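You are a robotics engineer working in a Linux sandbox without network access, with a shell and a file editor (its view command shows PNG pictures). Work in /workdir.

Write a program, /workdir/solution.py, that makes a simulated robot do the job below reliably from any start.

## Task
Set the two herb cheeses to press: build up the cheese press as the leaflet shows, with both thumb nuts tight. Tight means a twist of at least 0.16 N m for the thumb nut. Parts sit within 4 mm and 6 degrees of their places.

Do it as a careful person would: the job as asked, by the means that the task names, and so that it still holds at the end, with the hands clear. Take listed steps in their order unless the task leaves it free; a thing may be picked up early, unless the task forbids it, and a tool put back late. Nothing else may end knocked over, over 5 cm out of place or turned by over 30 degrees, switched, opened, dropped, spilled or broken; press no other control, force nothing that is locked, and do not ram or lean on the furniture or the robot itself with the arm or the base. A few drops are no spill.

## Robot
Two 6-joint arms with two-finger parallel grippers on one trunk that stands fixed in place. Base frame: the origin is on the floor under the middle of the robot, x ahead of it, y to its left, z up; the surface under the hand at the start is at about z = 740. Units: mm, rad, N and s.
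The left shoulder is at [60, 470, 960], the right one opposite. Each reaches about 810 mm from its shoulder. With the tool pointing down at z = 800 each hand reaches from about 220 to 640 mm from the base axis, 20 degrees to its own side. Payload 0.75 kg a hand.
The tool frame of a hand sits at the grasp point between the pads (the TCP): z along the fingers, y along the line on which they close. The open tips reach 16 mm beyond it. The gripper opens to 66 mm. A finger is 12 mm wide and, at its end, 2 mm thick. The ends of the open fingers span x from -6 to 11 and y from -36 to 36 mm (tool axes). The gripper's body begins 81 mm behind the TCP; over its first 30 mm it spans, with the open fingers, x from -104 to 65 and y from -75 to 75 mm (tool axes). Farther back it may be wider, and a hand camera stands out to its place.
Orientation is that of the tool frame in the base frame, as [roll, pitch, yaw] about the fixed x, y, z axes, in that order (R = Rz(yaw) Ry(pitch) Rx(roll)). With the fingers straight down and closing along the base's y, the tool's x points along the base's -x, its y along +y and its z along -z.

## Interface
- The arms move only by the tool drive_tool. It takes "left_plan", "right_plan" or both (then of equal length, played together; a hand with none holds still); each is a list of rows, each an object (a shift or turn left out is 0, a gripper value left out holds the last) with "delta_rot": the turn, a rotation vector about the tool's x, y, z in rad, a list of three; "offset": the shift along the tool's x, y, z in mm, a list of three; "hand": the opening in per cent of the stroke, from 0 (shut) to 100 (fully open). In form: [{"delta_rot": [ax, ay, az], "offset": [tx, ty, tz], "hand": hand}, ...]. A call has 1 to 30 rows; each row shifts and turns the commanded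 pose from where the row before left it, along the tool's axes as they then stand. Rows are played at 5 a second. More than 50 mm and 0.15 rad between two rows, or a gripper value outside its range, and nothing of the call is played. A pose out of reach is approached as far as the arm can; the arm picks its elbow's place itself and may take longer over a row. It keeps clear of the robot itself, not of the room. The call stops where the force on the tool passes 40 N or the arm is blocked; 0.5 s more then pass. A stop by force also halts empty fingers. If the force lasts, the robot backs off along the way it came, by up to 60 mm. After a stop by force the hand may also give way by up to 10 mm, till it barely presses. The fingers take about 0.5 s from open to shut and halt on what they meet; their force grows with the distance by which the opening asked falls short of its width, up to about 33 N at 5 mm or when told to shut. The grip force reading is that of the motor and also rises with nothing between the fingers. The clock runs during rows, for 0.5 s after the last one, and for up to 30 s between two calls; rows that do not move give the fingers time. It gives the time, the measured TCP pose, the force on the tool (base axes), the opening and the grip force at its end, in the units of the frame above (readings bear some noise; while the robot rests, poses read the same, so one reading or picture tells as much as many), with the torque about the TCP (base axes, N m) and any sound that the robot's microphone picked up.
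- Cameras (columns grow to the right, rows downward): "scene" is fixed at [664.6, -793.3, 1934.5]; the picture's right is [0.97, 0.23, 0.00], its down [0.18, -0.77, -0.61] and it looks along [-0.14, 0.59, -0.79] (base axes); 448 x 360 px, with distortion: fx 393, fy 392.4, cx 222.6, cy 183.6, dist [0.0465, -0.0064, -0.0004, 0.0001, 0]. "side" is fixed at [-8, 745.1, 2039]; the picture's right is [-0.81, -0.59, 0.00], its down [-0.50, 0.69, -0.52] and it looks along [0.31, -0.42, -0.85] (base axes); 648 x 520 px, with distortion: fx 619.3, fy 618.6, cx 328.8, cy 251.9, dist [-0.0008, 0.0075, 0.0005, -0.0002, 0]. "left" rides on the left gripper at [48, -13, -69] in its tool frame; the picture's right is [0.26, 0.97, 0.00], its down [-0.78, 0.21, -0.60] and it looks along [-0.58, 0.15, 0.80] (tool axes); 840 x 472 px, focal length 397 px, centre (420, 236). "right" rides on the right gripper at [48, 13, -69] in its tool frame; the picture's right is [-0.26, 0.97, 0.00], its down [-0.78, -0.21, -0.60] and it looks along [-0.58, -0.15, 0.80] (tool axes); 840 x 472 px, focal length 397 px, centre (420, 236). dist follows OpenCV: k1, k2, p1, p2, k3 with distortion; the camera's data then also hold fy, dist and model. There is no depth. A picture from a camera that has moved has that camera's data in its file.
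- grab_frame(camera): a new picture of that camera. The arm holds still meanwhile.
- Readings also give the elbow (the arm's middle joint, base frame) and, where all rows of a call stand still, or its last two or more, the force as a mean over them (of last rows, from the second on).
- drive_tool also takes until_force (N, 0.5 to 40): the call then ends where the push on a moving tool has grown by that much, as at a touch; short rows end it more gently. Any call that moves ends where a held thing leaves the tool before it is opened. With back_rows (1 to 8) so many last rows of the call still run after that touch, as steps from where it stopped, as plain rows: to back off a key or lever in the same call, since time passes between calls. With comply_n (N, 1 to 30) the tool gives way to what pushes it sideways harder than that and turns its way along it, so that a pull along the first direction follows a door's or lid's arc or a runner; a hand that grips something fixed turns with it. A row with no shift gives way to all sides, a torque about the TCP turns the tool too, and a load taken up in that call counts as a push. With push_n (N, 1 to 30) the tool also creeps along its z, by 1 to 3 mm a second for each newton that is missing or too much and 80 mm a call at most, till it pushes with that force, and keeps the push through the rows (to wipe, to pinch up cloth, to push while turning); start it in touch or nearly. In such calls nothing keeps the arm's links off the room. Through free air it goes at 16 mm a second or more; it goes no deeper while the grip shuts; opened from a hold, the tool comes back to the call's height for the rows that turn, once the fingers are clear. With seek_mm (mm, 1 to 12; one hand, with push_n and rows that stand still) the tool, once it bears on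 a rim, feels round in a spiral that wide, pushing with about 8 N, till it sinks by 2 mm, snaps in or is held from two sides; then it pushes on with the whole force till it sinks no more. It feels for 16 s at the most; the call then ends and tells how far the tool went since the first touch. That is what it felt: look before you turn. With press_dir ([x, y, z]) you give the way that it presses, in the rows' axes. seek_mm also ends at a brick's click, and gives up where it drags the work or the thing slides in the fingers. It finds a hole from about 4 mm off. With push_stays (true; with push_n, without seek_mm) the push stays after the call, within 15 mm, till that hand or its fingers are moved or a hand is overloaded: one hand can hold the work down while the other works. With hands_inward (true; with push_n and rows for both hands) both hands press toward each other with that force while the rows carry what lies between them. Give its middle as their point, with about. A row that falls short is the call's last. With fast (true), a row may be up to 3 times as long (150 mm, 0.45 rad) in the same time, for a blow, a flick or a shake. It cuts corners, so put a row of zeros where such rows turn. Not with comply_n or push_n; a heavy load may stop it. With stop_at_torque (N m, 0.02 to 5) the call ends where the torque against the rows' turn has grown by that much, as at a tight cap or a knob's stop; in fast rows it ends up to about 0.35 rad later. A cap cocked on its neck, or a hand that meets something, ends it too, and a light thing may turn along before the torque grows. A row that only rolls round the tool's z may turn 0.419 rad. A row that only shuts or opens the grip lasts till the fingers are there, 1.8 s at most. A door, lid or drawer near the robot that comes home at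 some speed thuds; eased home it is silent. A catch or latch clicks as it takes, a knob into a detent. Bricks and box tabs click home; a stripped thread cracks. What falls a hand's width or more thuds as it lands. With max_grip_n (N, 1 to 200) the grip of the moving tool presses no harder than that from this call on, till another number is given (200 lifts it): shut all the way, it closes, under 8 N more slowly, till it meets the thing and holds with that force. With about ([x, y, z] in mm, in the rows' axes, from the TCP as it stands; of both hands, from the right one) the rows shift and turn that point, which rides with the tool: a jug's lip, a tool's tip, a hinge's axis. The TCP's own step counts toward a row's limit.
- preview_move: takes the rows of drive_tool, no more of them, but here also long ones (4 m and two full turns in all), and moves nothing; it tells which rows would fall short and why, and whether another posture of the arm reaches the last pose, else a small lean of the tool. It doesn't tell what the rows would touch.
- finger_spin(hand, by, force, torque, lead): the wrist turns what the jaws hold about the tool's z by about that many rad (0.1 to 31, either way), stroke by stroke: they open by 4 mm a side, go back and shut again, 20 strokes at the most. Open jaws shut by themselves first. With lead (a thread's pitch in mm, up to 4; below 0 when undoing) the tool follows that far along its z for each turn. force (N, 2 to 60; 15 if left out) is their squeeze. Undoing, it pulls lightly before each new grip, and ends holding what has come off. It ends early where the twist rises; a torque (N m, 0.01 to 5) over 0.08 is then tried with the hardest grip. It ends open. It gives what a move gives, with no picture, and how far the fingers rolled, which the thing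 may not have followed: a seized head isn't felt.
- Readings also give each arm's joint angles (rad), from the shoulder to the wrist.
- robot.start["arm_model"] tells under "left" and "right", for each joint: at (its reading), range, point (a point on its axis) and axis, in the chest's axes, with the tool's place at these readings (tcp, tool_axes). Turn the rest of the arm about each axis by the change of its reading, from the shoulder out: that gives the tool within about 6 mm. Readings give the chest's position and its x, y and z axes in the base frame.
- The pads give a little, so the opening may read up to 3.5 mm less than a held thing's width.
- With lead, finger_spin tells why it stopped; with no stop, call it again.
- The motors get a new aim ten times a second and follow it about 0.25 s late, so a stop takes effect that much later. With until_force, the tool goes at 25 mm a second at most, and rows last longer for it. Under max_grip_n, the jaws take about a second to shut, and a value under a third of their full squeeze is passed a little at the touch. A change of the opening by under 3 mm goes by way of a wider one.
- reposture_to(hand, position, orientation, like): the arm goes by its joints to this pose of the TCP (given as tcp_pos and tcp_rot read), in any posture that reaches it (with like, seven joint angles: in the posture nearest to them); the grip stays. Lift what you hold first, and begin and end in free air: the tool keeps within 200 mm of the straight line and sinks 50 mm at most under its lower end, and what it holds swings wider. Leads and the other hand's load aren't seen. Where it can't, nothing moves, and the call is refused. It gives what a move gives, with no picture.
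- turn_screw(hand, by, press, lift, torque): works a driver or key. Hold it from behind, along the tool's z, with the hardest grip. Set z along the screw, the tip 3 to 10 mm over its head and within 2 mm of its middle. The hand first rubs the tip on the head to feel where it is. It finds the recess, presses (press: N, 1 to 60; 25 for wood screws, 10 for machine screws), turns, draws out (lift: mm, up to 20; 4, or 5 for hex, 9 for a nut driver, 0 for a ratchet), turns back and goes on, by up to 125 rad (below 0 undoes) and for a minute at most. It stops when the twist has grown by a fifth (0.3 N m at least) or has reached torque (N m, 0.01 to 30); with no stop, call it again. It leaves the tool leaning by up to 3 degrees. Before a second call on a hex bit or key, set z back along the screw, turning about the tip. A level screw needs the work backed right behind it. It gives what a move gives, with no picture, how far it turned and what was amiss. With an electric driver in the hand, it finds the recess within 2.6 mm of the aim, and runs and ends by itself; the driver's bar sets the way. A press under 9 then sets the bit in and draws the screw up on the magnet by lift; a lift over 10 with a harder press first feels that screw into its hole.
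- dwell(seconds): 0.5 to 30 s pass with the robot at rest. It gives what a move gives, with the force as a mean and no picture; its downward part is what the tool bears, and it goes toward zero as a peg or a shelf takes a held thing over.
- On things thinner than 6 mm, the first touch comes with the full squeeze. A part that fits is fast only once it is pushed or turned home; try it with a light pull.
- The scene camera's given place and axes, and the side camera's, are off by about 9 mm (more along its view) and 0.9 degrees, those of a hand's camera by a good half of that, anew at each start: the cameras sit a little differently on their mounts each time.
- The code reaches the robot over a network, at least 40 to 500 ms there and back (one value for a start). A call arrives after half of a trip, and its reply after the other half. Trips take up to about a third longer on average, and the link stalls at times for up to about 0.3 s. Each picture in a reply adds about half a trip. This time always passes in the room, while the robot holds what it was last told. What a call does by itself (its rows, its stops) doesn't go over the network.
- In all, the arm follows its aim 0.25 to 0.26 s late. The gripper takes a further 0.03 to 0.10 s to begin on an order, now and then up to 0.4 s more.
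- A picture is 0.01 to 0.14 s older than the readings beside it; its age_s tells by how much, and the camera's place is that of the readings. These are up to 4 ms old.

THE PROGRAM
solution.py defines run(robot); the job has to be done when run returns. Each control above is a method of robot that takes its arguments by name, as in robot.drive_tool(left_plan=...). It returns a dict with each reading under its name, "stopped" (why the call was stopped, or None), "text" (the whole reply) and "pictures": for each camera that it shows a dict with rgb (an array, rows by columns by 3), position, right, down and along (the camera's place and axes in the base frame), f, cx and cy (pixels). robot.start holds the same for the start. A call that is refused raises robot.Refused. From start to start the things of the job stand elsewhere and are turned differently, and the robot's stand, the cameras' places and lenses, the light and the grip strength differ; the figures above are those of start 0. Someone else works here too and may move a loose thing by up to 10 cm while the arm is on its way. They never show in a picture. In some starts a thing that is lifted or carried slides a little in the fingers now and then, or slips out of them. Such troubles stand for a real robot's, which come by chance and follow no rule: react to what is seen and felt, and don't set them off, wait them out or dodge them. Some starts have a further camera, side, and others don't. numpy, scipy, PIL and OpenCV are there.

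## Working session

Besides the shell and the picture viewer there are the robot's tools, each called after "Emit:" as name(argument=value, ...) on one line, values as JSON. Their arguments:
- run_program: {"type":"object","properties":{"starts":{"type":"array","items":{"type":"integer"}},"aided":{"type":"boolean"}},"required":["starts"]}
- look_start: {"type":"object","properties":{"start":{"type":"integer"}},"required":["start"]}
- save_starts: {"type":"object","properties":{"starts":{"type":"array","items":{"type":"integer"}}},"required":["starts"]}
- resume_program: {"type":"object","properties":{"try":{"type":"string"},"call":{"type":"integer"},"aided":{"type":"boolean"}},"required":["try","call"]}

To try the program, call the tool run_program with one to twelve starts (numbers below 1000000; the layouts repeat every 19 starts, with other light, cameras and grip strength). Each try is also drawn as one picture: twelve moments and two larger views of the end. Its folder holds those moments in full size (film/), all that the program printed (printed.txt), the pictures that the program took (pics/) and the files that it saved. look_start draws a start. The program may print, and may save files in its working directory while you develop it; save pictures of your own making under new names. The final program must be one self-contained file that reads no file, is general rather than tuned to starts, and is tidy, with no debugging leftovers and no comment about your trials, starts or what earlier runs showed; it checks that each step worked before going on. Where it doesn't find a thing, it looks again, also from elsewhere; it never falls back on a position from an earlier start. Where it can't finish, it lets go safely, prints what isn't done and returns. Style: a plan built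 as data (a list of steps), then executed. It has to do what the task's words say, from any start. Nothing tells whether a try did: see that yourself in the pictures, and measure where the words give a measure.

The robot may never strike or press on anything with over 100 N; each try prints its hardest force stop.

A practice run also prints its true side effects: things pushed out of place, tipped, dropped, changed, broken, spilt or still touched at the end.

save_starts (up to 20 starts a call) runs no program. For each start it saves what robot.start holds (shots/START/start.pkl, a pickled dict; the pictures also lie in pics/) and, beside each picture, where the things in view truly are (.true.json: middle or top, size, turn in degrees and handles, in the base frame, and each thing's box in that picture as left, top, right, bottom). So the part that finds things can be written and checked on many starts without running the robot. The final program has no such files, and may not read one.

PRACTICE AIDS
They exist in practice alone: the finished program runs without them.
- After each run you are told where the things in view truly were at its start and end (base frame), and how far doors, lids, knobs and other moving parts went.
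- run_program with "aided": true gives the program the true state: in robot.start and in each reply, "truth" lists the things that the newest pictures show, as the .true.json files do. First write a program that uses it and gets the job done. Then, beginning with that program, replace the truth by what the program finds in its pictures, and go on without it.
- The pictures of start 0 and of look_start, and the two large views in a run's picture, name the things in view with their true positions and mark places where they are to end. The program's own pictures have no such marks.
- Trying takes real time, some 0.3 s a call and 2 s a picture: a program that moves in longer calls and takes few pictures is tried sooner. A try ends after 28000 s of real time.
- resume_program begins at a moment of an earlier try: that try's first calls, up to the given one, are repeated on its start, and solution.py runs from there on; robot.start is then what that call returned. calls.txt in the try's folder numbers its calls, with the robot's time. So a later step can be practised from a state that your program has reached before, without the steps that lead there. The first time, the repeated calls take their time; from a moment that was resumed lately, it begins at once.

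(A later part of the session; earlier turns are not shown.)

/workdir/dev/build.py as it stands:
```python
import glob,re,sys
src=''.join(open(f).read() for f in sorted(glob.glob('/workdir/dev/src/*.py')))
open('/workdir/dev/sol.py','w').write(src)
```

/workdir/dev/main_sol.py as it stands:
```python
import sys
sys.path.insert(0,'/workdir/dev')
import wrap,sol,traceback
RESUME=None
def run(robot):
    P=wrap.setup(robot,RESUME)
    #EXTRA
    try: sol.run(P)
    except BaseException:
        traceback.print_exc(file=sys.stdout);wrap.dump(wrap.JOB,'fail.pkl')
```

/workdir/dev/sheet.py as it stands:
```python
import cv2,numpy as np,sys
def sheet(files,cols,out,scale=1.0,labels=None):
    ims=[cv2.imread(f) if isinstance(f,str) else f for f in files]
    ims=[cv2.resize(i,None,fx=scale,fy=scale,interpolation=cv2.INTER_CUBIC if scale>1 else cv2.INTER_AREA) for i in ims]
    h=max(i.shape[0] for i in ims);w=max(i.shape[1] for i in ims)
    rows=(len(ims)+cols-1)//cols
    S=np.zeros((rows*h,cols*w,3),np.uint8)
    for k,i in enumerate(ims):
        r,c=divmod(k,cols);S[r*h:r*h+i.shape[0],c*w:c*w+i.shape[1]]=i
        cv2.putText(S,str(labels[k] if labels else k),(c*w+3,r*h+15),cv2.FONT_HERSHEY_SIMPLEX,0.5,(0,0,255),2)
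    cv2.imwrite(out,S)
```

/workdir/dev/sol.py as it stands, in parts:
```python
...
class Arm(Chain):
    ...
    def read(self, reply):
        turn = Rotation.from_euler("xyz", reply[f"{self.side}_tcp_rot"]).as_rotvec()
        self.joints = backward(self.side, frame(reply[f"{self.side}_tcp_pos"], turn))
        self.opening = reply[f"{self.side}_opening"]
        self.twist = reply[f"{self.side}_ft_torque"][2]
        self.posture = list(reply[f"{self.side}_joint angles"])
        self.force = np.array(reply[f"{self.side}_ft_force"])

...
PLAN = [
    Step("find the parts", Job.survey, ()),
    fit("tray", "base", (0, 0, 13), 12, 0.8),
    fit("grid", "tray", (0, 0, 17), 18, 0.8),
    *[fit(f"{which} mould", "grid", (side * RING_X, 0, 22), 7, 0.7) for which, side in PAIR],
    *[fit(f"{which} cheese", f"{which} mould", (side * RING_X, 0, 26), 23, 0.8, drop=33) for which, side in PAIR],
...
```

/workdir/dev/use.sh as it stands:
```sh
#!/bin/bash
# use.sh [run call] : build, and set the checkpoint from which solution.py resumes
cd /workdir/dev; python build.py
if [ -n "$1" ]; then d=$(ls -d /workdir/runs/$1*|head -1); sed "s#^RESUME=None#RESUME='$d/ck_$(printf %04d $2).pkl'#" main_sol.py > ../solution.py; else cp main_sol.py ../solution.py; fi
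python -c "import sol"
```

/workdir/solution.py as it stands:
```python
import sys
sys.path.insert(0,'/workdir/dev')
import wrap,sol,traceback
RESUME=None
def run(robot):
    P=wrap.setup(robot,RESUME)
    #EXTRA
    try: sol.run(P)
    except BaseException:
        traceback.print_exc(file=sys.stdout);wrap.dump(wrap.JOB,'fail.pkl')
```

```bash
cd /workdir/dev; ./use.sh 040_start101 455; sed -i 's/#EXTRA/del sol.PLAN[12:]/' ../solution.py; cat ../solution.py
```

```text
import sys
sys.path.insert(0,'/workdir/dev')
import wrap,sol,traceback
RESUME='/workdir/runs/040_start101/ck_0455.pkl'
def run(robot):
    P=wrap.setup(robot,RESUME)
    del sol.PLAN[12:]
    try: sol.run(P)
    except BaseException:
        traceback.print_exc(file=sys.stdout);wrap.dump(wrap.JOB,'fail.pkl')
```

Emit:
resume_program(try="040_start101", call=455, aided=true)

```text
start 101: the program ran to its end; ended at 652 s after 0 calls; force stops 0; side effects: none; picture: runs/041_start101/film.png
truly, at the start (base frame, mm): cheese press base middle [449.0, -55.0, 830.0], turned -98.0 degrees; whey tray middle [356.0, 207.0, 751.0], turned 59.0 degrees; draining grid middle [516.0, 201.0, 757.0], turned -97.0 degrees; pressing bar middle [560.0, -499.0, 748.0], turned 91.0 degrees; cheese mould middle [433.0, 395.0, 770.0], turned 37.0 degrees; herb cheese middle [453.0, -337.0, 771.0], turned -39.0 degrees; wooden follower middle [608.0, -43.0, 760.0], turned -47.0 degrees; press spring middle [426.0, -499.0, 758.0], turned -121.0 degrees; brass washer middle [473.0, -541.0, 743.0], turned 31.0 degrees; cheese mould middle [674.0, 401.0, 770.0], turned -16.0 degrees; herb cheese middle [410.0, -578.0, 763.0], turned 1.0 degrees; wooden follower middle [469.0, -437.0,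 760.0], turned 76.0 degrees; press spring middle [355.0, -403.0, 758.0], turned 72.0 degrees; brass washer middle [762.0, -491.0, 743.0], turned 1.0 degrees; thumb nut middle [592.0, -177.0, 749.0], turned -96.0 degrees; thumb nut middle [663.0, -252.0, 749.0], turned -180.0 degrees
truly, at the end (base frame, mm): cheese press base middle [449.0, -55.0, 830.0], turned -98.0 degrees; whey tray middle [449.0, -56.0, 764.0], turned -98.0 degrees; draining grid middle [449.0, -55.0, 774.0], turned -98.0 degrees; pressing bar middle [560.0, -499.0, 748.0], turned 91.0 degrees; cheese mould middle [455.0, -14.0, 792.0], turned -142.0 degrees; herb cheese middle [443.0, -98.0, 789.0], turned -20.0 degrees; wooden follower middle [455.0, -16.0, 832.0], turned -75.0 degrees; press spring middle [426.0, -499.0, 758.0], turned -121.0 degrees; brass washer middle [473.0, -541.0, 743.0], turned 31.0 degrees; cheese mould middle [443.0, -98.0, 792.0], turned -67.0 degrees; herb cheese middle [454.0, -15.0, 789.0], turned -130.0 degrees; wooden follower middle [442.0, -97.0, 832.0], turned 98.0 degrees; press spring middle [355.0, -403.0, 758.0], turned 72.0 degrees; brass washer middle [762.0, -491.0, 743.0], turned 1.0 degrees; thumb nut middle [592.0, -177.0, 749.0], turned -96.0 degrees; thumb nut middle [663.0, -252.0, 749.0], turned -180.0 degrees
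Traceback (most recent call last):
  File "solution.py", line 8, in run
    try: sol.run(P)
         ~~~~~~~^^^
  File "/workdir/dev/sol.py", line 2364, in run
    job, to_do = resume(job, to_do)  #dbg
                 ~~~~~~^^^^^^^^^^^^
  File "/workdir/dev/wrap.py", line 81, in resume
    upgrade(job)
    ~~~~~~~^^^^^
  File "/workdir/dev/dbg.py", line 27, in upgrade
    if s.action is Job.fit and s.details[1] in job.parts and not hasattr(job.parts[s.details[1]],'place'): job.parts[s.details[1]].place=s.details[3]
                               ~~~~~~~~~^^^
IndexError: list index out of range
```

```bash
cd /workdir/dev; sed -n 18,32p dbg.py; python - <<'E'
s=open('dbg.py').read().split('\n')
s=[l for l in s if 's.details[1]' not in l and l.strip()!='for s in PLAN:']
open('dbg.py','w').write('\n'.join(s))
E
sed -n 18,32p dbg.py; python -c "import dbg"
```

```text
    return im
def truthpose(t):
    return frame((*t['centre'][:2],t['foot_top_z'][0]),(0,0,t['yaw']*DEG))
def upgrade(job):
    if not hasattr(job,'tried'):
        job.tried,job.last_seen=[],{}
        for t in job.world.things: t.sure=t.parent is not None or t in job.world.loose(t.kind)[:KINDS[t.kind].count]
    for t in job.world.things: t.prisms=SUNK_CHEESE if t.kind=='cheese' and isinstance(t.parent,Thing) else KINDS[t.kind].prisms;t.pinned=getattr(t,'pinned',t.kind=='base')
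    for s in PLAN:
        if s.action is Job.fit and s.details[1] in job.parts and not hasattr(job.parts[s.details[1]],'place'): job.parts[s.details[1]].place=s.details[3]
    for t in job.world.things: t.place=getattr(t,'place',np.zeros(3))
    return im
def truthpose(t):
    return frame((*t['centre'][:2],t['foot_top_z'][0]),(0,0,t['yaw']*DEG))
def upgrade(job):
    if not hasattr(job,'tried'):
        job.tried,job.last_seen=[],{}
        for t in job.world.things: t.sure=t.parent is not None or t in job.world.loose(t.kind)[:KINDS[t.kind].count]
    for t in job.world.things: t.prisms=SUNK_CHEESE if t.kind=='cheese' and isinstance(t.parent,Thing) else KINDS[t.kind].prisms;t.pinned=getattr(t,'pinned',t.kind=='base')
    for t in job.world.things: t.place=getattr(t,'place',np.zeros(3))
```

Emit:
resume_program(try="040_start101", call=455, aided=true)

```text
start 101: the program ran to its end; ended at 784 s after 90 calls; force stops 0; side effects: none; picture: runs/042_start101/film.png
truly, at the start (base frame, mm): cheese press base middle [449.0, -55.0, 830.0], turned -98.0 degrees; whey tray middle [356.0, 207.0, 751.0], turned 59.0 degrees; draining grid middle [516.0, 201.0, 757.0], turned -97.0 degrees; pressing bar middle [560.0, -499.0, 748.0], turned 91.0 degrees; cheese mould middle [433.0, 395.0, 770.0], turned 37.0 degrees; herb cheese middle [453.0, -337.0, 771.0], turned -39.0 degrees; wooden follower middle [608.0, -43.0, 760.0], turned -47.0 degrees; press spring middle [426.0, -499.0, 758.0], turned -121.0 degrees; brass washer middle [473.0, -541.0, 743.0], turned 31.0 degrees; cheese mould middle [674.0, 401.0, 770.0], turned -16.0 degrees; herb cheese middle [410.0, -578.0, 763.0], turned 1.0 degrees; wooden follower middle [469.0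, -437.0, 760.0], turned 76.0 degrees; press spring middle [355.0, -403.0, 758.0], turned 72.0 degrees; brass washer middle [762.0, -491.0, 743.0], turned 1.0 degrees; thumb nut middle [592.0, -177.0, 749.0], turned -96.0 degrees; thumb nut middle [663.0, -252.0, 749.0], turned -180.0 degrees
truly, at the end (base frame, mm): cheese press base middle [449.0, -55.0, 830.0], turned -98.0 degrees; whey tray middle [449.0, -56.0, 764.0], turned -98.0 degrees; draining grid middle [450.0, -55.0, 774.0], turned -98.0 degrees; pressing bar middle [449.0, -55.0, 860.0], turned -98.0 degrees; cheese mould middle [456.0, -13.0, 792.0], turned -142.0 degrees; wooden follower middle [456.0, -12.0, 832.0], turned -75.0 degrees; press spring middle [426.0, -499.0, 758.0], turned -121.0 degrees; brass washer middle [473.0, -541.0, 743.0], turned 31.0 degrees; cheese mould middle [443.0, -98.0, 792.0], turned -67.0 degrees; wooden follower middle [443.0, -97.0, 832.0], turned 98.0 degrees; press spring middle [355.0, -403.0, 758.0], turned 72.0 degrees; brass washer middle [762.0, -491.0, 743.0], turned 1.0 degrees; thumb nut middle [592.0, -177.0, 749.0], turned -96.0 degrees; thumb nut middle [663.0, -252.0, 749.0], turned -180.0 degrees; lollipop middle [360.0, 765.0, 780.0], turned -90.0 degrees; lollipop middle [360.0, 825.0, 780.0], turned -90.0 degrees
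The cheeses are set to press.
```

```bash
cd /workdir/runs/042_start101; grep -v -E " (lower|lift|held|hover|truth|guess|stroke|wring) " trace.txt | cut -c1-220
```

```text
459 centre off=(0.53 2.34)
475 down short=0.32
476 shut opening=25.00
476 slide gap=[-0.22 -2.79 -0.12] force=[0.90 0.00 2.20]
477 slide gap=[-0.63 -2.29 -0.13] force=[-2.10 -3.90 2.20]
478 slide gap=[-0.41 -1.58 -0.23] force=[-3.10 -5.10 2.90]
479 slide gap=[0.42 0.03 0.06] force=[-3.60 -5.00 3.20]
485 seat sighting=(1.72 0.75 1.00 0.94 83.20) error=[1.41 -0.06 0.04] home=[44.14 -1.13 71.38]
489 centre off=(0.81 0.99)
489 step name=make room for the last parts t=710.80 cpu=3.81 wall=26.42
489 step name=fit the bar t=710.80 cpu=4.80 wall=27.41
489 plan arm=right cost=3.45 direct=True tilt=-12.00 slant=(0 0 0) at=[560.01 -498.81 740.16] lie=0.31 grip=((0 0 6) 0 32 0.00 False)
506 down short=-1.11
507 shut opening=31.50
537 placed short=0.24 error=[0.62 -0.25 0.49] tilt=0.25
544 seat sighting=(1.24 0.83 1.00 0.97 107.00) error=[0.95 -0.30 0.20] home=[0.95 -0.30 112.20]
544 step name=end t=776.80 cpu=7.89 wall=60.94
```

```bash
cd /workdir/dev; ./use.sh; df -h /workdir | tail -1
```

```text
/dev/vda        252G  4.5G   77G   6% /
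```

Emit:
run_program(starts=[120,121,122,123,124,125,126,127,128,129], aided=true)

```text
start 120: the program ran to its end; ended at 2084 s after 919 calls; force stops 0; side effects: none; picture: runs/043_start120/film.png
truly, at the start (base frame, mm): cheese press base middle [449.0, -55.0, 830.0], turned -98.0 degrees; whey tray middle [356.0, 207.0, 751.0], turned 59.0 degrees; draining grid middle [516.0, 201.0, 757.0], turned -97.0 degrees; pressing bar middle [560.0, -498.0, 748.0], turned 91.0 degrees; cheese mould middle [433.0, 395.0, 770.0], turned 37.0 degrees; herb cheese middle [453.0, -337.0, 771.0], turned -39.0 degrees; wooden follower middle [608.0, -43.0, 760.0], turned -47.0 degrees; press spring middle [426.0, -499.0, 758.0], turned -121.0 degrees; brass washer middle [474.0, -541.0, 743.0], turned 31.0 degrees; cheese mould middle [674.0, 401.0, 770.0], turned -16.0 degrees; herb cheese middle [410.0, -578.0, 763.0], turned 1.0 degrees; wooden follower middle [470.0, -437.0, 760.0], turned 76.0 degrees; press spring middle [355.0, -403.0, 758.0], turned 72.0 degrees; brass washer middle [762.0, -490.0, 743.0], turned 1.0 degrees; thumb nut middle [592.0, -177.0, 749.0], turned -96.0 degrees; thumb nut middle [663.0, -252.0, 749.0], turned -180.0 degrees
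truly, at the end (base frame, mm): cheese press base middle [449.0, -55.0, 830.0], turned -98.0 degrees; whey tray middle [449.0, -56.0, 764.0], turned -98.0 degrees; draining grid middle [449.0, -55.0, 774.0], turned -98.0 degrees; pressing bar middle [551.0, -444.0, 751.0], turned 61.0 degrees; cheese mould middle [455.0, -11.0, 792.0], turned -134.0 degrees; herb cheese middle [443.0, -97.0, 789.0], turned 66.0 degrees; wooden follower middle [455.0, -13.0, 832.0], turned -65.0 degrees; press spring middle [426.0, -499.0, 758.0], turned -121.0 degrees; brass washer middle [472.0, -541.0, 743.0], turned 31.0 degrees; cheese mould middle [442.0, -96.0, 792.0], turned -67.0 degrees; herb cheese middle [454.0, -12.0, 789.0], turned -140.0 degrees; wooden follower middle [443.0, -97.0, 832.0], turned 107.0 degrees; press spring middle [355.0, -403.0, 758.0], turned 72.0 degrees; brass washer middle [762.0, -490.0, 743.0], turned 1.0 degrees; thumb nut middle [592.0, -177.0, 749.0], turned -96.0 degrees; thumb nut middle [663.0, -252.0, 749.0], turned -180.0 degrees
Setback while trying to fit the bar: the right arm stopped short (stopped in row 16 (right hand): the held thing left the tool; the commanded pose is now the measured one)
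Setback while trying to fit the bar: the right arm stopped short (stopped in row 10 (right hand): the held thing left the tool; the commanded pose is now the measured one)
Setback while trying to fit the bar: a bar is nowhere to be seen
Setback while trying to fit the bar: a bar is nowhere to be seen
Setback while trying to fit the bar: a bar is nowhere to be seen
Setback while trying to fit the bar: a bar is nowhere to be seen
Setback while trying to fit the bar: a bar is nowhere to be seen
Not done: fit the bar; fit the first spring; fit the second spring; fit the first washer; fit the second washer; fit the first nut; fit the second nut; tighten the first nut; tighten the second nut

start 121: the program ran to its end; ended at 1974 s after 1201 calls; force stops 0; side effects: none; picture: runs/043_start121/film.png
truly, at the start (base frame, mm): cheese press base middle [516.0, -60.0, 830.0], turned -86.0 degrees; whey tray middle [361.0, 275.0, 751.0], turned 166.0 degrees; draining grid middle [536.0, 234.0, 757.0], turned -104.0 degrees; pressing bar middle [624.0, -285.0, 748.0], turned -87.0 degrees; cheese mould middle [658.0, 197.0, 770.0], turned -160.0 degrees; herb cheese middle [431.0, -323.0, 771.0], turned 112.0 degrees; wooden follower middle [767.0, -441.0, 760.0], turned 108.0 degrees; press spring middle [413.0, -427.0, 758.0], turned -179.0 degrees; brass washer middle [564.0, -541.0, 743.0], turned 69.0 degrees; cheese mould middle [547.0, 433.0, 770.0], turned 47.0 degrees; herb cheese middle [376.0, -60.0, 763.0], turned -13.0 degrees; wooden follower middle [447.0, -508.0, 760.0], turned -8.0 degrees; press spring middle [705.0, -322.0, 758.0], turned -50.0 degrees; brass washer middle [563.0, -411.0, 743.0], turned 132.0 degrees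; thumb nut middle [527.0, -303.0, 749.0], turned 67.0 degrees; thumb nut middle [344.0, -496.0, 749.0], turned -36.0 degrees
truly, at the end (base frame, mm): cheese press base middle [516.0, -59.0, 830.0], turned -85.0 degrees; whey tray middle [516.0, -59.0, 764.0], turned 95.0 degrees; draining grid middle [516.0, -58.0, 774.0], turned 95.0 degrees; pressing bar middle [516.0, -58.0, 860.0], turned -85.0 degrees; cheese mould middle [513.0, -15.0, 792.0], turned -145.0 degrees; herb cheese middle [519.0, -101.0, 789.0], turned 128.0 degrees; wooden follower middle [513.0, -15.0, 832.0], turned 152.0 degrees; press spring middle [523.0, -163.0, 886.0], turned -177.0 degrees; brass washer middle [507.0, 46.0, 907.0], turned 26.0 degrees; cheese mould middle [520.0, -100.0, 792.0], turned -105.0 degrees; wooden follower middle [520.0, -101.0, 832.0], turned -79.0 degrees; press spring middle [506.0, 46.0, 886.0], turned -30.0 degrees; thumb nut middle [525.0, -163.0, 920.0], turned 107.0 degrees; thumb nut middle [507.0, 46.0, 920.0], turned -129.0 degrees; lollipop middle [360.0, 765.0, 780.0], turned -90.0 degrees; cheese slate middle [447.0, -294.0, 744.0], turned -91.0 degrees
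The first nut is tight: 0.25 N m beyond its free run.
The second nut is tight: 0.26 N m beyond its free run.
The cheeses are set to press.

start 122: the program ran to its end; ended at 1879 s after 1158 calls; force stops 0; side effects: none; picture: runs/043_start122/film.png
truly, at the start (base frame, mm): cheese press base middle [373.0, -13.0, 830.0], turned 47.0 degrees; whey tray middle [359.0, 313.0, 751.0], turned 4.0 degrees; draining grid middle [600.0, 244.0, 757.0], turned 16.0 degrees; pressing bar middle [671.0, -429.0, 748.0], turned -173.0 degrees; cheese mould middle [373.0, 441.0, 770.0], turned -70.0 degrees; herb cheese middle [492.0, -454.0, 763.0], turned -14.0 degrees; wooden follower middle [557.0, -176.0, 760.0], turned -84.0 degrees; press spring middle [534.0, -237.0, 758.0], turned 129.0 degrees; brass washer middle [535.0, -561.0, 743.0], turned 26.0 degrees; cheese mould middle [607.0, 397.0, 770.0], turned -58.0 degrees; herb cheese middle [605.0, -537.0, 763.0], turned 178.0 degrees; wooden follower middle [613.0, -76.0, 760.0], turned -156.0 degrees; press spring middle [574.0, -343.0, 758.0], turned 113.0 degrees; brass washer middle [348.0, -349.0, 743.0], turned -177.0 degrees; thumb nut middle [297.0, -468.0, 749.0], turned 162.0 degrees; thumb nut middle [608.0, -255.0, 749.0], turned 62.0 degrees
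truly, at the end (base frame, mm): cheese press base middle [373.0, -13.0, 830.0], turned 48.0 degrees; whey tray middle [373.0, -15.0, 764.0], turned -132.0 degrees; draining grid middle [374.0, -14.0, 774.0], turned 47.0 degrees; pressing bar middle [372.0, -13.0, 860.0], turned -133.0 degrees; cheese mould middle [402.0, 17.0, 792.0], turned -63.0 degrees; herb cheese middle [345.0, -47.0, 789.0], turned 75.0 degrees; wooden follower middle [344.0, -45.0, 832.0], turned 21.0 degrees; press spring middle [444.0, 63.0, 886.0], turned 58.0 degrees; brass washer middle [301.0, -91.0, 907.0], turned 100.0 degrees; cheese mould middle [345.0, -46.0, 792.0], turned -144.0 degrees; herb cheese middle [401.0, 17.0, 789.0], turned -124.0 degrees; wooden follower middle [401.0, 17.0, 832.0], turned -137.0 degrees; press spring middle [301.0, -90.0, 886.0], turned 163.0 degrees; brass washer middle [443.0, 64.0, 907.0], turned 28.0 degrees; thumb nut middle [302.0, -91.0, 920.0], turned -130.0 degrees; thumb nut middle [443.0, 64.0, 920.0], turned 97.0 degrees
Setback while trying to fit the bar: the bar has turned too far in the fingers
The first nut is tight: 0.24 N m beyond its free run.
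The second nut is tight: 0.24 N m beyond its free run.
The cheeses are set to press.

start 123: the program ran to its end; ended at 1747 s after 1117 calls; force stops 0; side effects: none; picture: runs/043_start123/film.png
truly, at the start (base frame, mm): cheese press base middle [383.0, -60.0, 830.0], turned 8.0 degrees; whey tray middle [347.0, 130.0, 751.0], turned 47.0 degrees; draining grid middle [650.0, 312.0, 757.0], turned -84.0 degrees; pressing bar middle [634.0, -321.0, 748.0], turned -90.0 degrees; cheese mould middle [602.0, 132.0, 770.0], turned 103.0 degrees; herb cheese middle [631.0, 18.0, 763.0], turned -77.0 degrees; wooden follower middle [314.0, -356.0, 760.0], turned -93.0 degrees; press spring middle [534.0, -342.0, 758.0], turned -88.0 degrees; brass washer middle [578.0, -373.0, 743.0], turned 90.0 degrees; cheese mould middle [400.0, 411.0, 770.0], turned -82.0 degrees; herb cheese middle [537.0, -244.0, 763.0], turned 106.0 degrees; wooden follower middle [704.0, -484.0, 760.0], turned 61.0 degrees; press spring middle [371.0, -382.0, 758.0], turned -114.0 degrees; brass washer middle [705.0, -347.0, 743.0], turned 55.0 degrees; thumb nut middle [541.0, -466.0, 749.0], turned -86.0 degrees; thumb nut middle [457.0, -495.0, 749.0], turned -62.0 degrees
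truly, at the end (base frame, mm): cheese press base middle [383.0, -62.0, 830.0], turned 9.0 degrees; whey tray middle [383.0, -63.0, 764.0], turned 9.0 degrees; draining grid middle [383.0, -62.0, 774.0], turned -171.0 degrees; pressing bar middle [382.0, -62.0, 860.0], turned -171.0 degrees; cheese mould middle [341.0, -69.0, 792.0], turned 23.0 degrees; herb cheese middle [426.0, -56.0, 789.0], turned -107.0 degrees; wooden follower middle [341.0, -69.0, 832.0], turned -65.0 degrees; press spring middle [486.0, -47.0, 886.0], turned -62.0 degrees; brass washer middle [280.0, -78.0, 907.0], turned 138.0 degrees; cheese mould middle [425.0, -55.0, 792.0], turned 51.0 degrees; herb cheese middle [341.0, -70.0, 789.0], turned 132.0 degrees; wooden follower middle [426.0, -56.0, 832.0], turned 110.0 degrees; press spring middle [280.0, -80.0, 886.0], turned -77.0 degrees; brass washer middle [487.0, -47.0, 907.0], turned 93.0 degrees; thumb nut middle [487.0, -46.0, 920.0], turned -47.0 degrees; thumb nut middle [279.0, -79.0, 920.0], turned 10.0 degrees
Setback while trying to fit the second washer: the washer is not where it was
The first nut is tight: 0.25 N m beyond its free run.
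The second nut is tight: 0.29 N m beyond its free run.
The cheeses are set to press.

start 124: the program ran to its end; ended at 1866 s after 1146 calls; force stops 0; side effects: none; picture: runs/043_start124/film.png
truly, at the start (base frame, mm): cheese press base middle [363.0, -53.0, 830.0], turned 179.0 degrees; whey tray middle [506.0, 149.0, 751.0], turned -90.0 degrees; draining grid middle [654.0, 50.0, 757.0], turned -58.0 degrees; pressing bar middle [622.0, -462.0, 748.0], turned -89.0 degrees; cheese mould middle [377.0, 174.0, 770.0], turned 108.0 degrees; herb cheese middle [715.0, -128.0, 763.0], turned -147.0 degrees; wooden follower middle [658.0, -254.0, 760.0], turned -77.0 degrees; press spring middle [719.0, -291.0, 758.0], turned 10.0 degrees; brass washer middle [436.0, -542.0, 743.0], turned -25.0 degrees; cheese mould middle [678.0, 389.0, 770.0], turned -37.0 degrees; herb cheese middle [462.0, -188.0, 763.0], turned -106.0 degrees; wooden follower middle [615.0, -125.0, 760.0], turned 75.0 degrees; press spring middle [429.0, -592.0, 758.0], turned 2.0 degrees; brass washer middle [533.0, -469.0, 743.0], turned -82.0 degrees; thumb nut middle [651.0, -645.0, 749.0], turned 71.0 degrees; thumb nut middle [307.0, -249.0, 749.0], turned 48.0 degrees
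truly, at the end (base frame, mm): cheese press base middle [363.0, -54.0, 830.0], turned 179.0 degrees; whey tray middle [363.0, -55.0, 764.0], turned -1.0 degrees; draining grid middle [364.0, -54.0, 774.0], turned 179.0 degrees; pressing bar middle [363.0, -53.0, 860.0], turned 179.0 degrees; cheese mould middle [321.0, -52.0, 792.0], turned 180.0 degrees; herb cheese middle [320.0, -52.0, 789.0], turned -17.0 degrees; wooden follower middle [407.0, -55.0, 832.0], turned -49.0 degrees; press spring middle [259.0, -52.0, 886.0], turned 64.0 degrees; brass washer middle [467.0, -56.0, 907.0], turned -108.0 degrees; cheese mould middle [406.0, -55.0, 792.0], turned -59.0 degrees; herb cheese middle [405.0, -56.0, 789.0], turned -101.0 degrees; wooden follower middle [321.0, -53.0, 832.0], turned 113.0 degrees; press spring middle [468.0, -56.0, 886.0], turned -81.0 degrees; brass washer middle [258.0, -52.0, 907.0], turned -15.0 degrees; thumb nut middle [468.0, -56.0, 920.0], turned 133.0 degrees; thumb nut middle [258.0, -52.0, 920.0], turned 73.0 degrees
Setback while trying to fit the second mould: the left arm stopped short (stopped in row 13 (left hand): the held thing left the tool; the commanded pose is now the measured one)
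The first nut is tight: 0.24 N m beyond its free run.
The second nut is tight: 0.25 N m beyond its free run.
The cheeses are set to press.

start 125: the program ran to its end; ended at 1835 s after 1143 calls; force stops 0; side effects: none; picture: runs/043_start125/film.png
truly, at the start (base frame, mm): cheese press base middle [356.0, -46.0, 830.0], turned -87.0 degrees; whey tray middle [404.0, 235.0, 751.0], turned -96.0 degrees; draining grid middle [583.0, 190.0, 757.0], turned 3.0 degrees; pressing bar middle [655.0, -302.0, 748.0], turned 91.0 degrees; cheese mould middle [585.0, 357.0, 770.0], turned 177.0 degrees; herb cheese middle [658.0, -99.0, 763.0], turned 74.0 degrees; wooden follower middle [487.0, 15.0, 760.0], turned 140.0 degrees; press spring middle [348.0, -323.0, 758.0], turned 91.0 degrees; brass washer middle [279.0, -378.0, 743.0], turned -150.0 degrees; cheese mould middle [462.0, 439.0, 770.0], turned 60.0 degrees; herb cheese middle [550.0, -273.0, 763.0], turned 175.0 degrees; wooden follower middle [531.0, -544.0, 760.0], turned -180.0 degrees; press spring middle [471.0, -154.0, 758.0], turned 37.0 degrees; brass washer middle [549.0, -463.0, 743.0], turned -7.0 degrees; thumb nut middle [532.0, -102.0, 749.0], turned -152.0 degrees; thumb nut middle [530.0, -396.0, 749.0], turned 90.0 degrees
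truly, at the end (base frame, mm): cheese press base middle [356.0, -46.0, 830.0], turned -87.0 degrees; whey tray middle [356.0, -46.0, 764.0], turned -87.0 degrees; draining grid middle [357.0, -46.0, 774.0], turned 93.0 degrees; pressing bar middle [356.0, -46.0, 860.0], turned 93.0 degrees; cheese mould middle [359.0, -89.0, 792.0], turned 134.0 degrees; herb cheese middle [353.0, -3.0, 789.0], turned 39.0 degrees; wooden follower middle [354.0, -3.0, 832.0], turned 140.0 degrees; press spring middle [349.0, 58.0, 886.0], turned -92.0 degrees; brass washer middle [349.0, 60.0, 907.0], turned 33.0 degrees; cheese mould middle [354.0, -4.0, 792.0], turned 125.0 degrees; herb cheese middle [358.0, -89.0, 789.0], turned -174.0 degrees; wooden follower middle [358.0, -88.0, 832.0], turned -132.0 degrees; press spring middle [360.0, -150.0, 886.0], turned 46.0 degrees; brass washer middle [360.0, -151.0, 907.0], turned 39.0 degrees; thumb nut middle [350.0, 59.0, 920.0], turned -140.0 degrees; thumb nut middle [361.0, -151.0, 920.0], turned 137.0 degrees
Setback while trying to fit the tray: the tray is not where it was
The first nut is tight: 0.29 N m beyond its free run.
The second nut is tight: 0.25 N m beyond its free run.
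The cheeses are set to press.

start 126: the program ran to its end; ended at 2220 s after 1382 calls; force stops 0; side effects: none; picture: runs/043_start126/film.png
truly, at the start (base frame, mm): cheese press base middle [499.0, -37.0, 830.0], turned -88.0 degrees; whey tray middle [325.0, 241.0, 751.0], turned -107.0 degrees; draining grid middle [644.0, 235.0, 757.0], turned 170.0 degrees; pressing bar middle [625.0, -279.0, 748.0], turned -83.0 degrees; cheese mould middle [502.0, 186.0, 770.0], turned -31.0 degrees; herb cheese middle [640.0, -95.0, 763.0], turned 53.0 degrees; wooden follower middle [546.0, -222.0, 760.0], turned -104.0 degrees; press spring middle [581.0, -457.0, 758.0], turned 149.0 degrees; brass washer middle [433.0, -435.0, 743.0], turned 131.0 degrees; cheese mould middle [567.0, 371.0, 770.0], turned -112.0 degrees; herb cheese middle [368.0, 69.0, 763.0], turned -16.0 degrees; wooden follower middle [327.0, -512.0, 760.0], turned -138.0 degrees; press spring middle [557.0, -353.0, 758.0], turned -140.0 degrees; brass washer middle [612.0, -577.0, 743.0], turned 145.0 degrees; thumb nut middle [340.0, -378.0, 749.0], turned 103.0 degrees; thumb nut middle [632.0, -473.0, 749.0], turned -77.0 degrees
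truly, at the end (base frame, mm): cheese press base middle [498.0, -36.0, 830.0], turned -87.0 degrees; whey tray middle [499.0, -35.0, 764.0], turned -88.0 degrees; draining grid middle [499.0, -37.0, 774.0], turned -87.0 degrees; pressing bar middle [498.0, -36.0, 860.0], turned -88.0 degrees; cheese mould middle [496.0, 7.0, 792.0], turned 91.0 degrees; herb cheese middle [495.0, 6.0, 789.0], turned 40.0 degrees; wooden follower middle [500.0, -78.0, 832.0], turned -151.0 degrees; press spring middle [502.0, -141.0, 886.0], turned 180.0 degrees; brass washer middle [493.0, 69.0, 907.0], turned -28.0 degrees; cheese mould middle [500.0, -79.0, 792.0], turned -56.0 degrees; herb cheese middle [499.0, -80.0, 789.0], turned -82.0 degrees; wooden follower middle [497.0, 8.0, 832.0], turned 89.0 degrees; press spring middle [493.0, 69.0, 886.0], turned 154.0 degrees; brass washer middle [503.0, -142.0, 907.0], turned -171.0 degrees; thumb nut middle [494.0, 69.0, 920.0], turned -103.0 degrees; thumb nut middle [503.0, -141.0, 920.0], turned -32.0 degrees
Setback while trying to fit the grid: the grid is not where it was
The first nut is tight: 0.31 N m beyond its free run.
The second nut is tight: 0.25 N m beyond its free run.
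The cheeses are set to press.

start 127: the program ran to its end; ended at 2224 s after 1251 calls; force stops 0; side effects: none; picture: runs/043_start127/film.png
truly, at the start (base frame, mm): cheese press base middle [415.0, 44.0, 830.0], turned 152.0 degrees; whey tray middle [397.0, 259.0, 751.0], turned -38.0 degrees; draining grid middle [615.0, 288.0, 757.0], turned 41.0 degrees; pressing bar middle [598.0, -297.0, 748.0], turned -93.0 degrees; cheese mould middle [450.0, 462.0, 770.0], turned -39.0 degrees; herb cheese middle [697.0, -386.0, 763.0], turned -107.0 degrees; wooden follower middle [363.0, -156.0, 760.0], turned -26.0 degrees; press spring middle [492.0, -360.0, 758.0], turned 117.0 degrees; brass washer middle [618.0, -105.0, 743.0], turned 167.0 degrees; cheese mould middle [671.0, 477.0, 770.0], turned 156.0 degrees; herb cheese middle [473.0, -435.0, 763.0], turned -30.0 degrees; wooden follower middle [531.0, -278.0, 760.0], turned -1.0 degrees; press spring middle [570.0, -142.0, 758.0], turned -150.0 degrees; brass washer middle [322.0, -332.0, 743.0], turned -24.0 degrees; thumb nut middle [321.0, -441.0, 749.0], turned 58.0 degrees; thumb nut middle [558.0, -535.0, 749.0], turned -56.0 degrees
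truly, at the end (base frame, mm): cheese press base middle [416.0, 42.0, 830.0], turned 152.0 degrees; whey tray middle [416.0, 42.0, 764.0], turned 152.0 degrees; draining grid middle [417.0, 41.0, 774.0], turned -29.0 degrees; pressing bar middle [415.0, 42.0, 860.0], turned -28.0 degrees; cheese mould middle [453.0, 20.0, 792.0], turned -101.0 degrees; herb cheese middle [380.0, 62.0, 789.0], turned -33.0 degrees; wooden follower middle [378.0, 63.0, 832.0], turned -162.0 degrees; press spring middle [323.0, 91.0, 886.0], turned 20.0 degrees; brass washer middle [508.0, -7.0, 907.0], turned 178.0 degrees; cheese mould middle [379.0, 62.0, 792.0], turned -13.0 degrees; herb cheese middle [452.0, 20.0, 789.0], turned -167.0 degrees; wooden follower middle [453.0, 21.0, 832.0], turned 24.0 degrees; press spring middle [508.0, -8.0, 886.0], turned -140.0 degrees; brass washer middle [322.0, 91.0, 907.0], turned -142.0 degrees; thumb nut middle [508.0, -8.0, 920.0], turned -45.0 degrees; thumb nut middle [323.0, 92.0, 920.0], turned -97.0 degrees
The first nut is tight: 0.25 N m beyond its free run.
The second nut is tight: 0.34 N m beyond its free run.
The cheeses are set to press.

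start 128: the program ran to its end; ended at 2879 s after 1322 calls; force stops 0; side effects: cp nut0 on the floor; picture: runs/043_start128/film.png
truly, at the start (base frame, mm): cheese press base middle [497.0, -17.0, 830.0], turned -94.0 degrees; whey tray middle [341.0, 217.0, 751.0], turned -81.0 degrees; draining grid middle [658.0, 172.0, 757.0], turned 92.0 degrees; pressing bar middle [686.0, -440.0, 748.0], turned -2.0 degrees; cheese mould middle [572.0, 414.0, 770.0], turned -35.0 degrees; herb cheese middle [321.0, -349.0, 763.0], turned 146.0 degrees; wooden follower middle [661.0, -254.0, 760.0], turned 162.0 degrees; press spring middle [272.0, -136.0, 758.0], turned -90.0 degrees; brass washer middle [317.0, -492.0, 743.0], turned -69.0 degrees; cheese mould middle [463.0, 320.0, 770.0], turned -17.0 degrees; herb cheese middle [375.0, -47.0, 763.0], turned 126.0 degrees; wooden follower middle [559.0, -575.0, 760.0], turned 73.0 degrees; press spring middle [277.0, -497.0, 758.0], turned 2.0 degrees; brass washer middle [565.0, -275.0, 743.0], turned 150.0 degrees; thumb nut middle [639.0, -106.0, 749.0], turned 96.0 degrees; thumb nut middle [464.0, -456.0, 749.0], turned 121.0 degrees
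truly, at the end (base frame, mm): cheese press base middle [497.0, -18.0, 830.0], turned -94.0 degrees; whey tray middle [497.0, -17.0, 764.0], turned 86.0 degrees; draining grid middle [497.0, -17.0, 774.0], turned 86.0 degrees; pressing bar middle [497.0, -18.0, 860.0], turned 86.0 degrees; cheese mould middle [500.0, 25.0, 792.0], turned -145.0 degrees; herb cheese middle [495.0, -60.0, 789.0], turned 1.0 degrees; wooden follower middle [501.0, 26.0, 832.0], turned -169.0 degrees; press spring middle [489.0, -122.0, 886.0], turned -142.0 degrees; brass washer middle [505.0, 88.0, 907.0], turned 175.0 degrees; cheese mould middle [494.0, -59.0, 792.0], turned 133.0 degrees; wooden follower middle [494.0, -60.0, 832.0], turned -14.0 degrees; press spring middle [503.0, 88.0, 886.0], turned -128.0 degrees; brass washer middle [490.0, -122.0, 907.0], turned 163.0 degrees; thumb nut middle [-316.0, -1804.0, 9.0], turned 59.0 degrees; thumb nut middle [490.0, -122.0, 920.0], turned 165.0 degrees; lollipop middle [360.0, 765.0, 780.0], turned -90.0 degrees
Setback while trying to fit the tray: the tray has turned too far in the fingers
The first nut is tight: 0.24 N m beyond its free run.
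Setback while trying to tighten the second nut: the nut is not seen on its rod
Setback while trying to tighten the second nut: a nut is nowhere to be seen
Setback while trying to tighten the second nut: a nut is nowhere to be seen
Setback while trying to tighten the second nut: a nut is nowhere to be seen
Setback while trying to tighten the second nut: a nut is nowhere to be seen
Setback while trying to tighten the second nut: a nut is nowhere to be seen
Not done: tighten the second nut

start 129: the program ran to its end; ended at 2162 s after 1198 calls; force stops 0; side effects: none; picture: runs/043_start129/film.png
truly, at the start (base frame, mm): cheese press base middle [402.0, 43.0, 830.0], turned 171.0 degrees; whey tray middle [445.0, 196.0, 751.0], turned 8.0 degrees; draining grid middle [628.0, 214.0, 757.0], turned -100.0 degrees; pressing bar middle [735.0, -383.0, 748.0], turned -115.0 degrees; cheese mould middle [539.0, 427.0, 770.0], turned -105.0 degrees; herb cheese middle [643.0, 11.0, 763.0], turned 124.0 degrees; wooden follower middle [507.0, -101.0, 760.0], turned 117.0 degrees; press spring middle [424.0, -408.0, 758.0], turned -128.0 degrees; brass washer middle [607.0, -352.0, 743.0], turned -130.0 degrees; cheese mould middle [426.0, 361.0, 770.0], turned -86.0 degrees; herb cheese middle [293.0, -154.0, 763.0], turned -175.0 degrees; wooden follower middle [538.0, -280.0, 760.0], turned 96.0 degrees; press spring middle [662.0, -199.0, 758.0], turned -92.0 degrees; brass washer middle [374.0, -335.0, 743.0], turned -118.0 degrees; thumb nut middle [288.0, -427.0, 749.0], turned 20.0 degrees; thumb nut middle [499.0, -519.0, 749.0], turned -80.0 degrees
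truly, at the end (base frame, mm): cheese press base middle [403.0, 45.0, 830.0], turned 172.0 degrees; whey tray middle [403.0, 44.0, 764.0], turned 171.0 degrees; draining grid middle [402.0, 45.0, 774.0], turned 171.0 degrees; pressing bar middle [402.0, 46.0, 860.0], turned 172.0 degrees; cheese mould middle [360.0, 51.0, 792.0], turned 115.0 degrees; herb cheese middle [360.0, 51.0, 789.0], turned 31.0 degrees; wooden follower middle [360.0, 51.0, 832.0], turned 158.0 degrees; press spring middle [300.0, 60.0, 886.0], turned 89.0 degrees; brass washer middle [299.0, 61.0, 907.0], turned -75.0 degrees; cheese mould middle [445.0, 38.0, 792.0], turned -116.0 degrees; herb cheese middle [447.0, 38.0, 789.0], turned -3.0 degrees; wooden follower middle [446.0, 39.0, 832.0], turned 128.0 degrees; press spring middle [507.0, 29.0, 886.0], turned -64.0 degrees; brass washer middle [507.0, 29.0, 907.0], turned 106.0 degrees; thumb nut middle [506.0, 29.0, 920.0], turned -102.0 degrees; thumb nut middle [299.0, 60.0, 920.0], turned 149.0 degrees
Setback while trying to fit the grid: the grid is not where it was
The first nut is tight: 0.25 N m beyond its free run.
The second nut is tight: 0.25 N m beyond its free run.
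The cheeses are set to press.
```

```bash
cd /workdir/runs/043_start128; awk '/step name=fit the first nut/{f=1} f' trace.txt | grep -v -E " (guess|examined) " | grep -v -E " (lower|lift) " | cut -c1-230 | head -120
```

```text
757 step name=fit the first nut t=1188.20 cpu=61.12 wall=629.61
757 plan arm=right cost=3.07 direct=True tilt=12.00 slant=(0 0 0) at=[469.10 -452.36 739.95] lie=0.03 grip=((0 0 10) 0 31 0 False)
761 hover sighting=(0.55 0.84 1.00 0.98 43.10) moved=[0.08 -0.14 0.02]
767 hover sighting=(0.60 0.77 1.00 0.96 43.85) moved=[-0.15 -0.14 0.02]
774 down short=0.02
775 shut opening=30.80
778 truth kind=nut err=[0.01 -0.48 0.10] yaw=0.00 tilt=(2.00 1.18) inhand=[3.50 -0.42 13.35] base=True
778 held sighting=(0.48 0.90 1.00 1.00 47.95) at=[5.10 0.05 22.31] axis=[-0.21 -0.01 -0.98] press=(3.37 0.71 0.95 0.92 137.20)
783 truth kind=nut err=[0.26 -0.03 0.61] yaw=0.00 tilt=(1.00 0.69) inhand=[2.91 -0.26 12.98] base=True
783 held sighting=(0.48 0.93 1.00 1.00 49.95) at=[5.08 0.13 22.34] axis=[-0.21 -0.02 -0.98] press=(3.12 0.71 0.95 0.90 134.25)
789 truth kind=nut err=[0.27 -0.05 -0.09] yaw=0.00 tilt=(0.00 0.47) inhand=[3.12 -0.24 13.68] base=True
789 held sighting=(0.48 0.88 1.00 1.00 45.95) at=[5.13 0.16 22.35] axis=[-0.21 -0.02 -0.98] press=(2.89 0.74 0.94 0.89 133.85)
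789 placed short=0.64 error=[-0.12 -0.31 0.63] tilt=0.47
796 seat sighting=(1.27 0.80 1.00 0.99 72.25) error=[-0.17 -0.18 0.56] home=[-105.17 -0.18 178.56]
796 step name=fit the second nut t=1246.30 cpu=64.19 wall=664.45
796 plan arm=right cost=12.93 direct=True tilt=-44.00 slant=(0 0 0) at=[643.47 -102.45 739.91] lie=0.10 grip=((0 0 10) 0 31 0 False)
801 hover sighting=(0.63 0.88 1.00 1.00 46.35) moved=[0.05 -0.00 -0.00]
806 hover sighting=(0.59 0.85 0.93 0.86 44.25) moved=[-0.04 -0.14 -0.00]
815 down short=-2.34
816 shut opening=30.70
821 truth kind=nut err=[0.09 -0.74 0.77] yaw=0.00 tilt=(2.00 1.65) inhand=[5.05 0.56 12.20] base=True
821 held sighting=(0.49 0.80 0.65 0.65 22.55) at=[-1.36 -0.06 19.59] axis=[0.69 0.00 -0.73] press=(1.49 0.70 0.79 0.76 53.35)
827 truth kind=nut err=[0.39 -0.27 0.25] yaw=0.00 tilt=(0.00 0.38) inhand=[5.17 0.39 12.76] base=True
827 held sighting=(0.49 0.87 0.68 0.68 30.15) at=[-1.31 -0.05 19.37] axis=[0.69 -0.00 -0.72] press=(1.56 0.74 0.76 0.75 52.35)
838 truth kind=nut err=[0.80 -0.67 -0.36] yaw=0.00 tilt=(0.00 0.16) inhand=[5.03 1.00 13.18] base=True
838 held sighting=(0.49 0.82 0.67 0.67 25.55) at=[-1.15 -0.04 19.22] axis=[0.70 0.00 -0.71] press=(1.44 0.76 0.77 0.77 52.15)
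838 placed short=0.61 error=[-0.03 0.05 0.83] tilt=0.16
847 seat sighting=(1.28 0.75 1.00 1.00 57.35) error=[-0.22 0.13 0.22] home=[104.78 0.13 178.22]
847 step name=tighten the first nut t=1345.10 cpu=67.47 wall=723.14
847 arc arm=right n=45 tilt=0.00
851 nut sighting=(0.63 0.86 1.00 0.99 47.20) at=[-105.22 -0.23 178.87]
860 stroke stopped=False twist=0.09 force=[1.40 0.10 0.50] off=[0.88 1.15 -4.42]
868 stroke stopped=False twist=0.09 force=[-0.30 0.80 -0.20] off=[0.58 0.50 -0.71]
874 stroke stopped=False twist=0.09 force=[0.90 2.10 0.20] off=[0.08 -0.17 -2.02]
879 nut sighting=(0.63 0.84 1.00 0.97 46.90) at=[-105.23 -0.24 176.09]
890 stroke stopped=False twist=0.08 force=[5.40 4.80 3.60] off=[0.84 0.54 -2.83]
898 stroke stopped=False twist=0.05 force=[0.60 0.60 -0.40] off=[0.06 -0.16 -1.07]
904 stroke stopped=False twist=0.08 force=[4.20 4.60 2.80] off=[0.53 0.06 -1.92]
909 nut sighting=(0.62 0.85 1.00 1.00 47.05) at=[-105.24 -0.25 173.36]
921 stroke stopped=False twist=0.10 force=[3.50 4.40 3.70] off=[0.93 0.31 -1.60]
932 stroke stopped=False twist=0.18 force=[2.80 3.20 2.40] off=[0.25 -0.10 -0.53]
937 STOPPED why=stopped in row 4 (right hand): the torque grew by the amount asked; the commanded pose is 
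937 stroke stopped=True twist=-0.21 force=[1.30 1.80 -0.20] off=[0.47 -0.34 -0.89]
943 nut sighting=(0.62 0.89 1.00 1.00 51.90) at=[-105.23 -0.25 171.53]
952 wring twist=0.25 slid=[-0.02 -0.05 -0.10]
953 wring twist=0.26 slid=[-0.07 -0.03 -0.11]
954 wring twist=0.32 slid=[-0.10 -0.08 -0.11]
955 wring twist=0.31 slid=[-0.16 -0.04 -0.11]
956 wring twist=0.33 slid=[-0.18 -0.09 -0.01]
957 step name=tighten the second nut t=1629.90 cpu=69.69 wall=891.11
957 arc arm=left n=20 tilt=12.00
961 nut sighting=(0.61 0.76 1.00 1.00 39.85) at=[104.75 0.14 178.77]
971 stroke stopped=False twist=0.05 force=[-6.00 3.30 -1.60] off=[-1.98 -1.08 5.34]
973 SOUND l=heard: thud, thud
980 nut sighting=(0.61 0.08 0.00 0.00 -101.85) at=[104.75 0.13 178.17]
980 SETBACK why=the nut is not seen on its rod
1049 SETBACK why=a nut is nowhere to be seen
1117 SETBACK why=a nut is nowhere to be seen
1185 SETBACK why=a nut is nowhere to be seen
1253 SETBACK why=a nut is nowhere to be seen
1321 SETBACK why=a nut is nowhere to be seen
```

```bash
cd /workdir/runs/043_start128; awk '$1>=957 && $1<=981' trace.txt | cut -c1-200; sed -n 958,982p calls.txt | cut -c1-400; cd /workdir/dev; grep -n "def longest_stroke" -A48 src/e_planning.py; grep -n "PAD\b\|KNOB" src/*.py | head -20
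```

```text
957 step name=tighten the second nut t=1629.90 cpu=69.69 wall=891.11
957 arc arm=left n=20 tilt=12.00
961 nut sighting=(0.61 0.76 1.00 1.00 39.85) at=[104.75 0.14 178.77]
962 lower height=40.16 astray=1.76 force=[2.50 -2.90 1.00]
963 lower height=21.31 astray=1.32 force=[5.00 -4.30 1.50]
964 lower height=15.02 astray=0.21 force=[5.70 -4.80 1.10]
965 lower height=12.60 astray=0.42 force=[5.40 -4.70 1.70]
966 lower height=8.56 astray=0.46 force=[5.30 -4.70 1.20]
967 lower height=7.33 astray=0.69 force=[4.50 -4.90 0.40]
968 lower height=1.56 astray=0.73 force=[6.30 -4.30 0.20]
969 lower height=-0.24 astray=0.57 force=[5.50 -4.30 0.70]
971 stroke stopped=False twist=0.05 force=[-6.00 3.30 -1.60] off=[-1.98 -1.08 5.34]
973 SOUND l=heard: thud, thud
980 nut sighting=(0.61 0.08 0.00 0.00 -101.85) at=[104.75 0.13 178.17]
980 SETBACK why=the nut is not seen on its rod
958 1636.6 s drive_tool
959 1642.6 s drive_tool
960 1643.5 s reposture_to
961 1643.7 s grab_frame
962 1645.3 s drive_tool
963 1646.3 s drive_tool
964 1647.3 s drive_tool
965 1648.2 s drive_tool
966 1649.1 s drive_tool
967 1650.0 s drive_tool
968 1650.8 s drive_tool
969 1651.8 s drive_tool
970 1653.0 s drive_tool
971 1655.6 s drive_tool
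972 1656.9 s drive_tool
973 1661.4 s drive_tool
974 1662.5 s drive_tool
975 1663.5 s drive_tool
976 1664.4 s drive_tool
977 1665.4 s drive_tool
978 1670.4 s drive_tool
979 1671.3 s reposture_to
980 1671.5 s grab_frame
981 1675.6 s drive_tool
982 1675.8 s grab_frame
263:def longest_stroke(arms, pose, terrain):
264-    """The arm that can turn a nut at this pose the farthest in one go, and the tool's poses on the nut."""
265-    count, strokes = round(2 * np.pi / STROKE_STEP), []
266-    for arm, tilt in itertools.product(arms, TILTS):
267-        grasps = np.array([frame(KNOB) @ pointing(-number * STROKE_STEP, tilt) @ frame(-PAD) for number in range(count)])
268-        tools = pose @ grasps
269-        usable = np.isfinite(strain(arm, tools)) & np.isfinite(strain(arm, rise(-12) @ tools))
270-        usable &= np.r_[abs(np.diff(arm.joints_for(tools), axis=0)).max(1) < 0.5, True]
271-        for number in np.flatnonzero(usable):
272-            usable[number] = crowding(arm, rise(-12) @ tools[number], 50, terrain) < 3
273-        order = np.roll(np.arange(count), -usable.argmin())
274-        run = max(np.split(order, np.flatnonzero(~usable[order])), key=len)[1:]
275-        strokes.append((len(run) * np.cos(tilt) ** 2, len(strokes), arm, grasps[run]))
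276-    return max(strokes)[2:]
277-
278-
279-def free_places(kind, fallen, terrain, clutter, near):
280-    """Poses in which a part can stand clear of everything else, the nearest to a point first; after
281-    these, for a fallen part, the poses in which it can lie."""
282-    room = cv2.morphologyEx(clutter.as_map(clutter.bare), cv2.MORPH_CLOSE, disc(30)) & ~terrain.taken
283-    room = cv2.distanceTransform(room, cv2.DIST_L2, 5) * CELL
284-    spots = corners(np.arange(260, 640, 30), np.arange(-600, 601, 30), (0,))
285-    for fall in (0, FALLS[kind][0]) if fallen else (0,):
286-        rest, places = at_rest(kind, fall), []
287-        footprint = np.vstack([apply(rest, KINDS[kind].prisms[0].vertices) * share for share in (1, 0.5, 0)])
288-        for spot, heading in itertools.product(spots, range(12 if fall else 6 if KINDS[kind].turns else 1)):
289-            pose = frame(spot, (0, 0, heading * np.pi / 6))
290-            space = room[tuple(cells_of(apply(pose, footprint)).T)].min()
291-            if space > 14:
292-                places.append((norm(spot[:2] - near[:2]) - 4 * min(space, 45), len(places), pose @ rest))
293-        yield from (pose for _, _, pose in sorted(places))
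294-
295-
296-def vantages(arms, spot, distance, terrain, last=None, slope=0.0):
297-    """Arms and tool poses from which the hand camera sees a spot, each from another side than the last.
298-    The slope is the wanted angle between the view and the vertical."""
299-    options = []
300-    for arm, heading, tilt in itertools.product(arms, np.arange(16) * np.pi / 8, np.radians([-25, -10, 5, 20, 35])):
301-        camera = pointing(heading, tilt) @ arm.mount
302-        ray = unit(rays_of(camera, np.array([[CENTRE[0], 125]]))[0])
303-        pose = frame(spot - distance * ray - camera[:3, 3]) @ pointing(heading, tilt)
304-        cost = strain(arm, pose) + ((np.arccos(-ray[2]) - slope) / (25 * DEG)) ** 2
305-        if cost < 12 and terrain.clearance(np.vstack([apply(pose, hand_skin(66)), forearm_skin(arm, pose)])) > 20:
306-            options.append([cost, arm, pose])
307-    pose = last and last.pose()
308-    while options:
309-        for option in options if last else ():
310-            option[0] += 3 * (option[1] is not last) + 8 * max(0, option[2][:3, 1] @ pose[:3, 1])
311-        _, last, pose = options.pop(int(np.argmin([option[0] for option in options])))
src/e_planning.py:144:KNOB, PAD = np.array([0, 0, 12.0]), np.array([1.5, 0, 12])  # the points of nut and tool that meet for turning
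src/e_planning.py:267:        grasps = np.array([frame(KNOB) @ pointing(-number * STROKE_STEP, tilt) @ frame(-PAD) for number in range(count)])
src/f_arm.py:170:            if norm(apply(self.pose(), PAD) - apply(poses[-1], PAD)) < 2.8:
src/f_arm.py:179:        start = apply(self.pose(), PAD)
src/f_arm.py:182:            trace("wring", twist=self.twist, slid=apply(self.pose(), PAD) - start)  #dbg
src/f_arm.py:183:            if self.twist > enough or norm(apply(self.pose(), PAD) - start) > 4:
src/g_job.py:537:            trace("stroke", stopped=stopped, twist=arm.twist, force=arm.force, off=apply(arm.pose(), PAD) - apply(nut.pose(), KNOB))  #dbg
```

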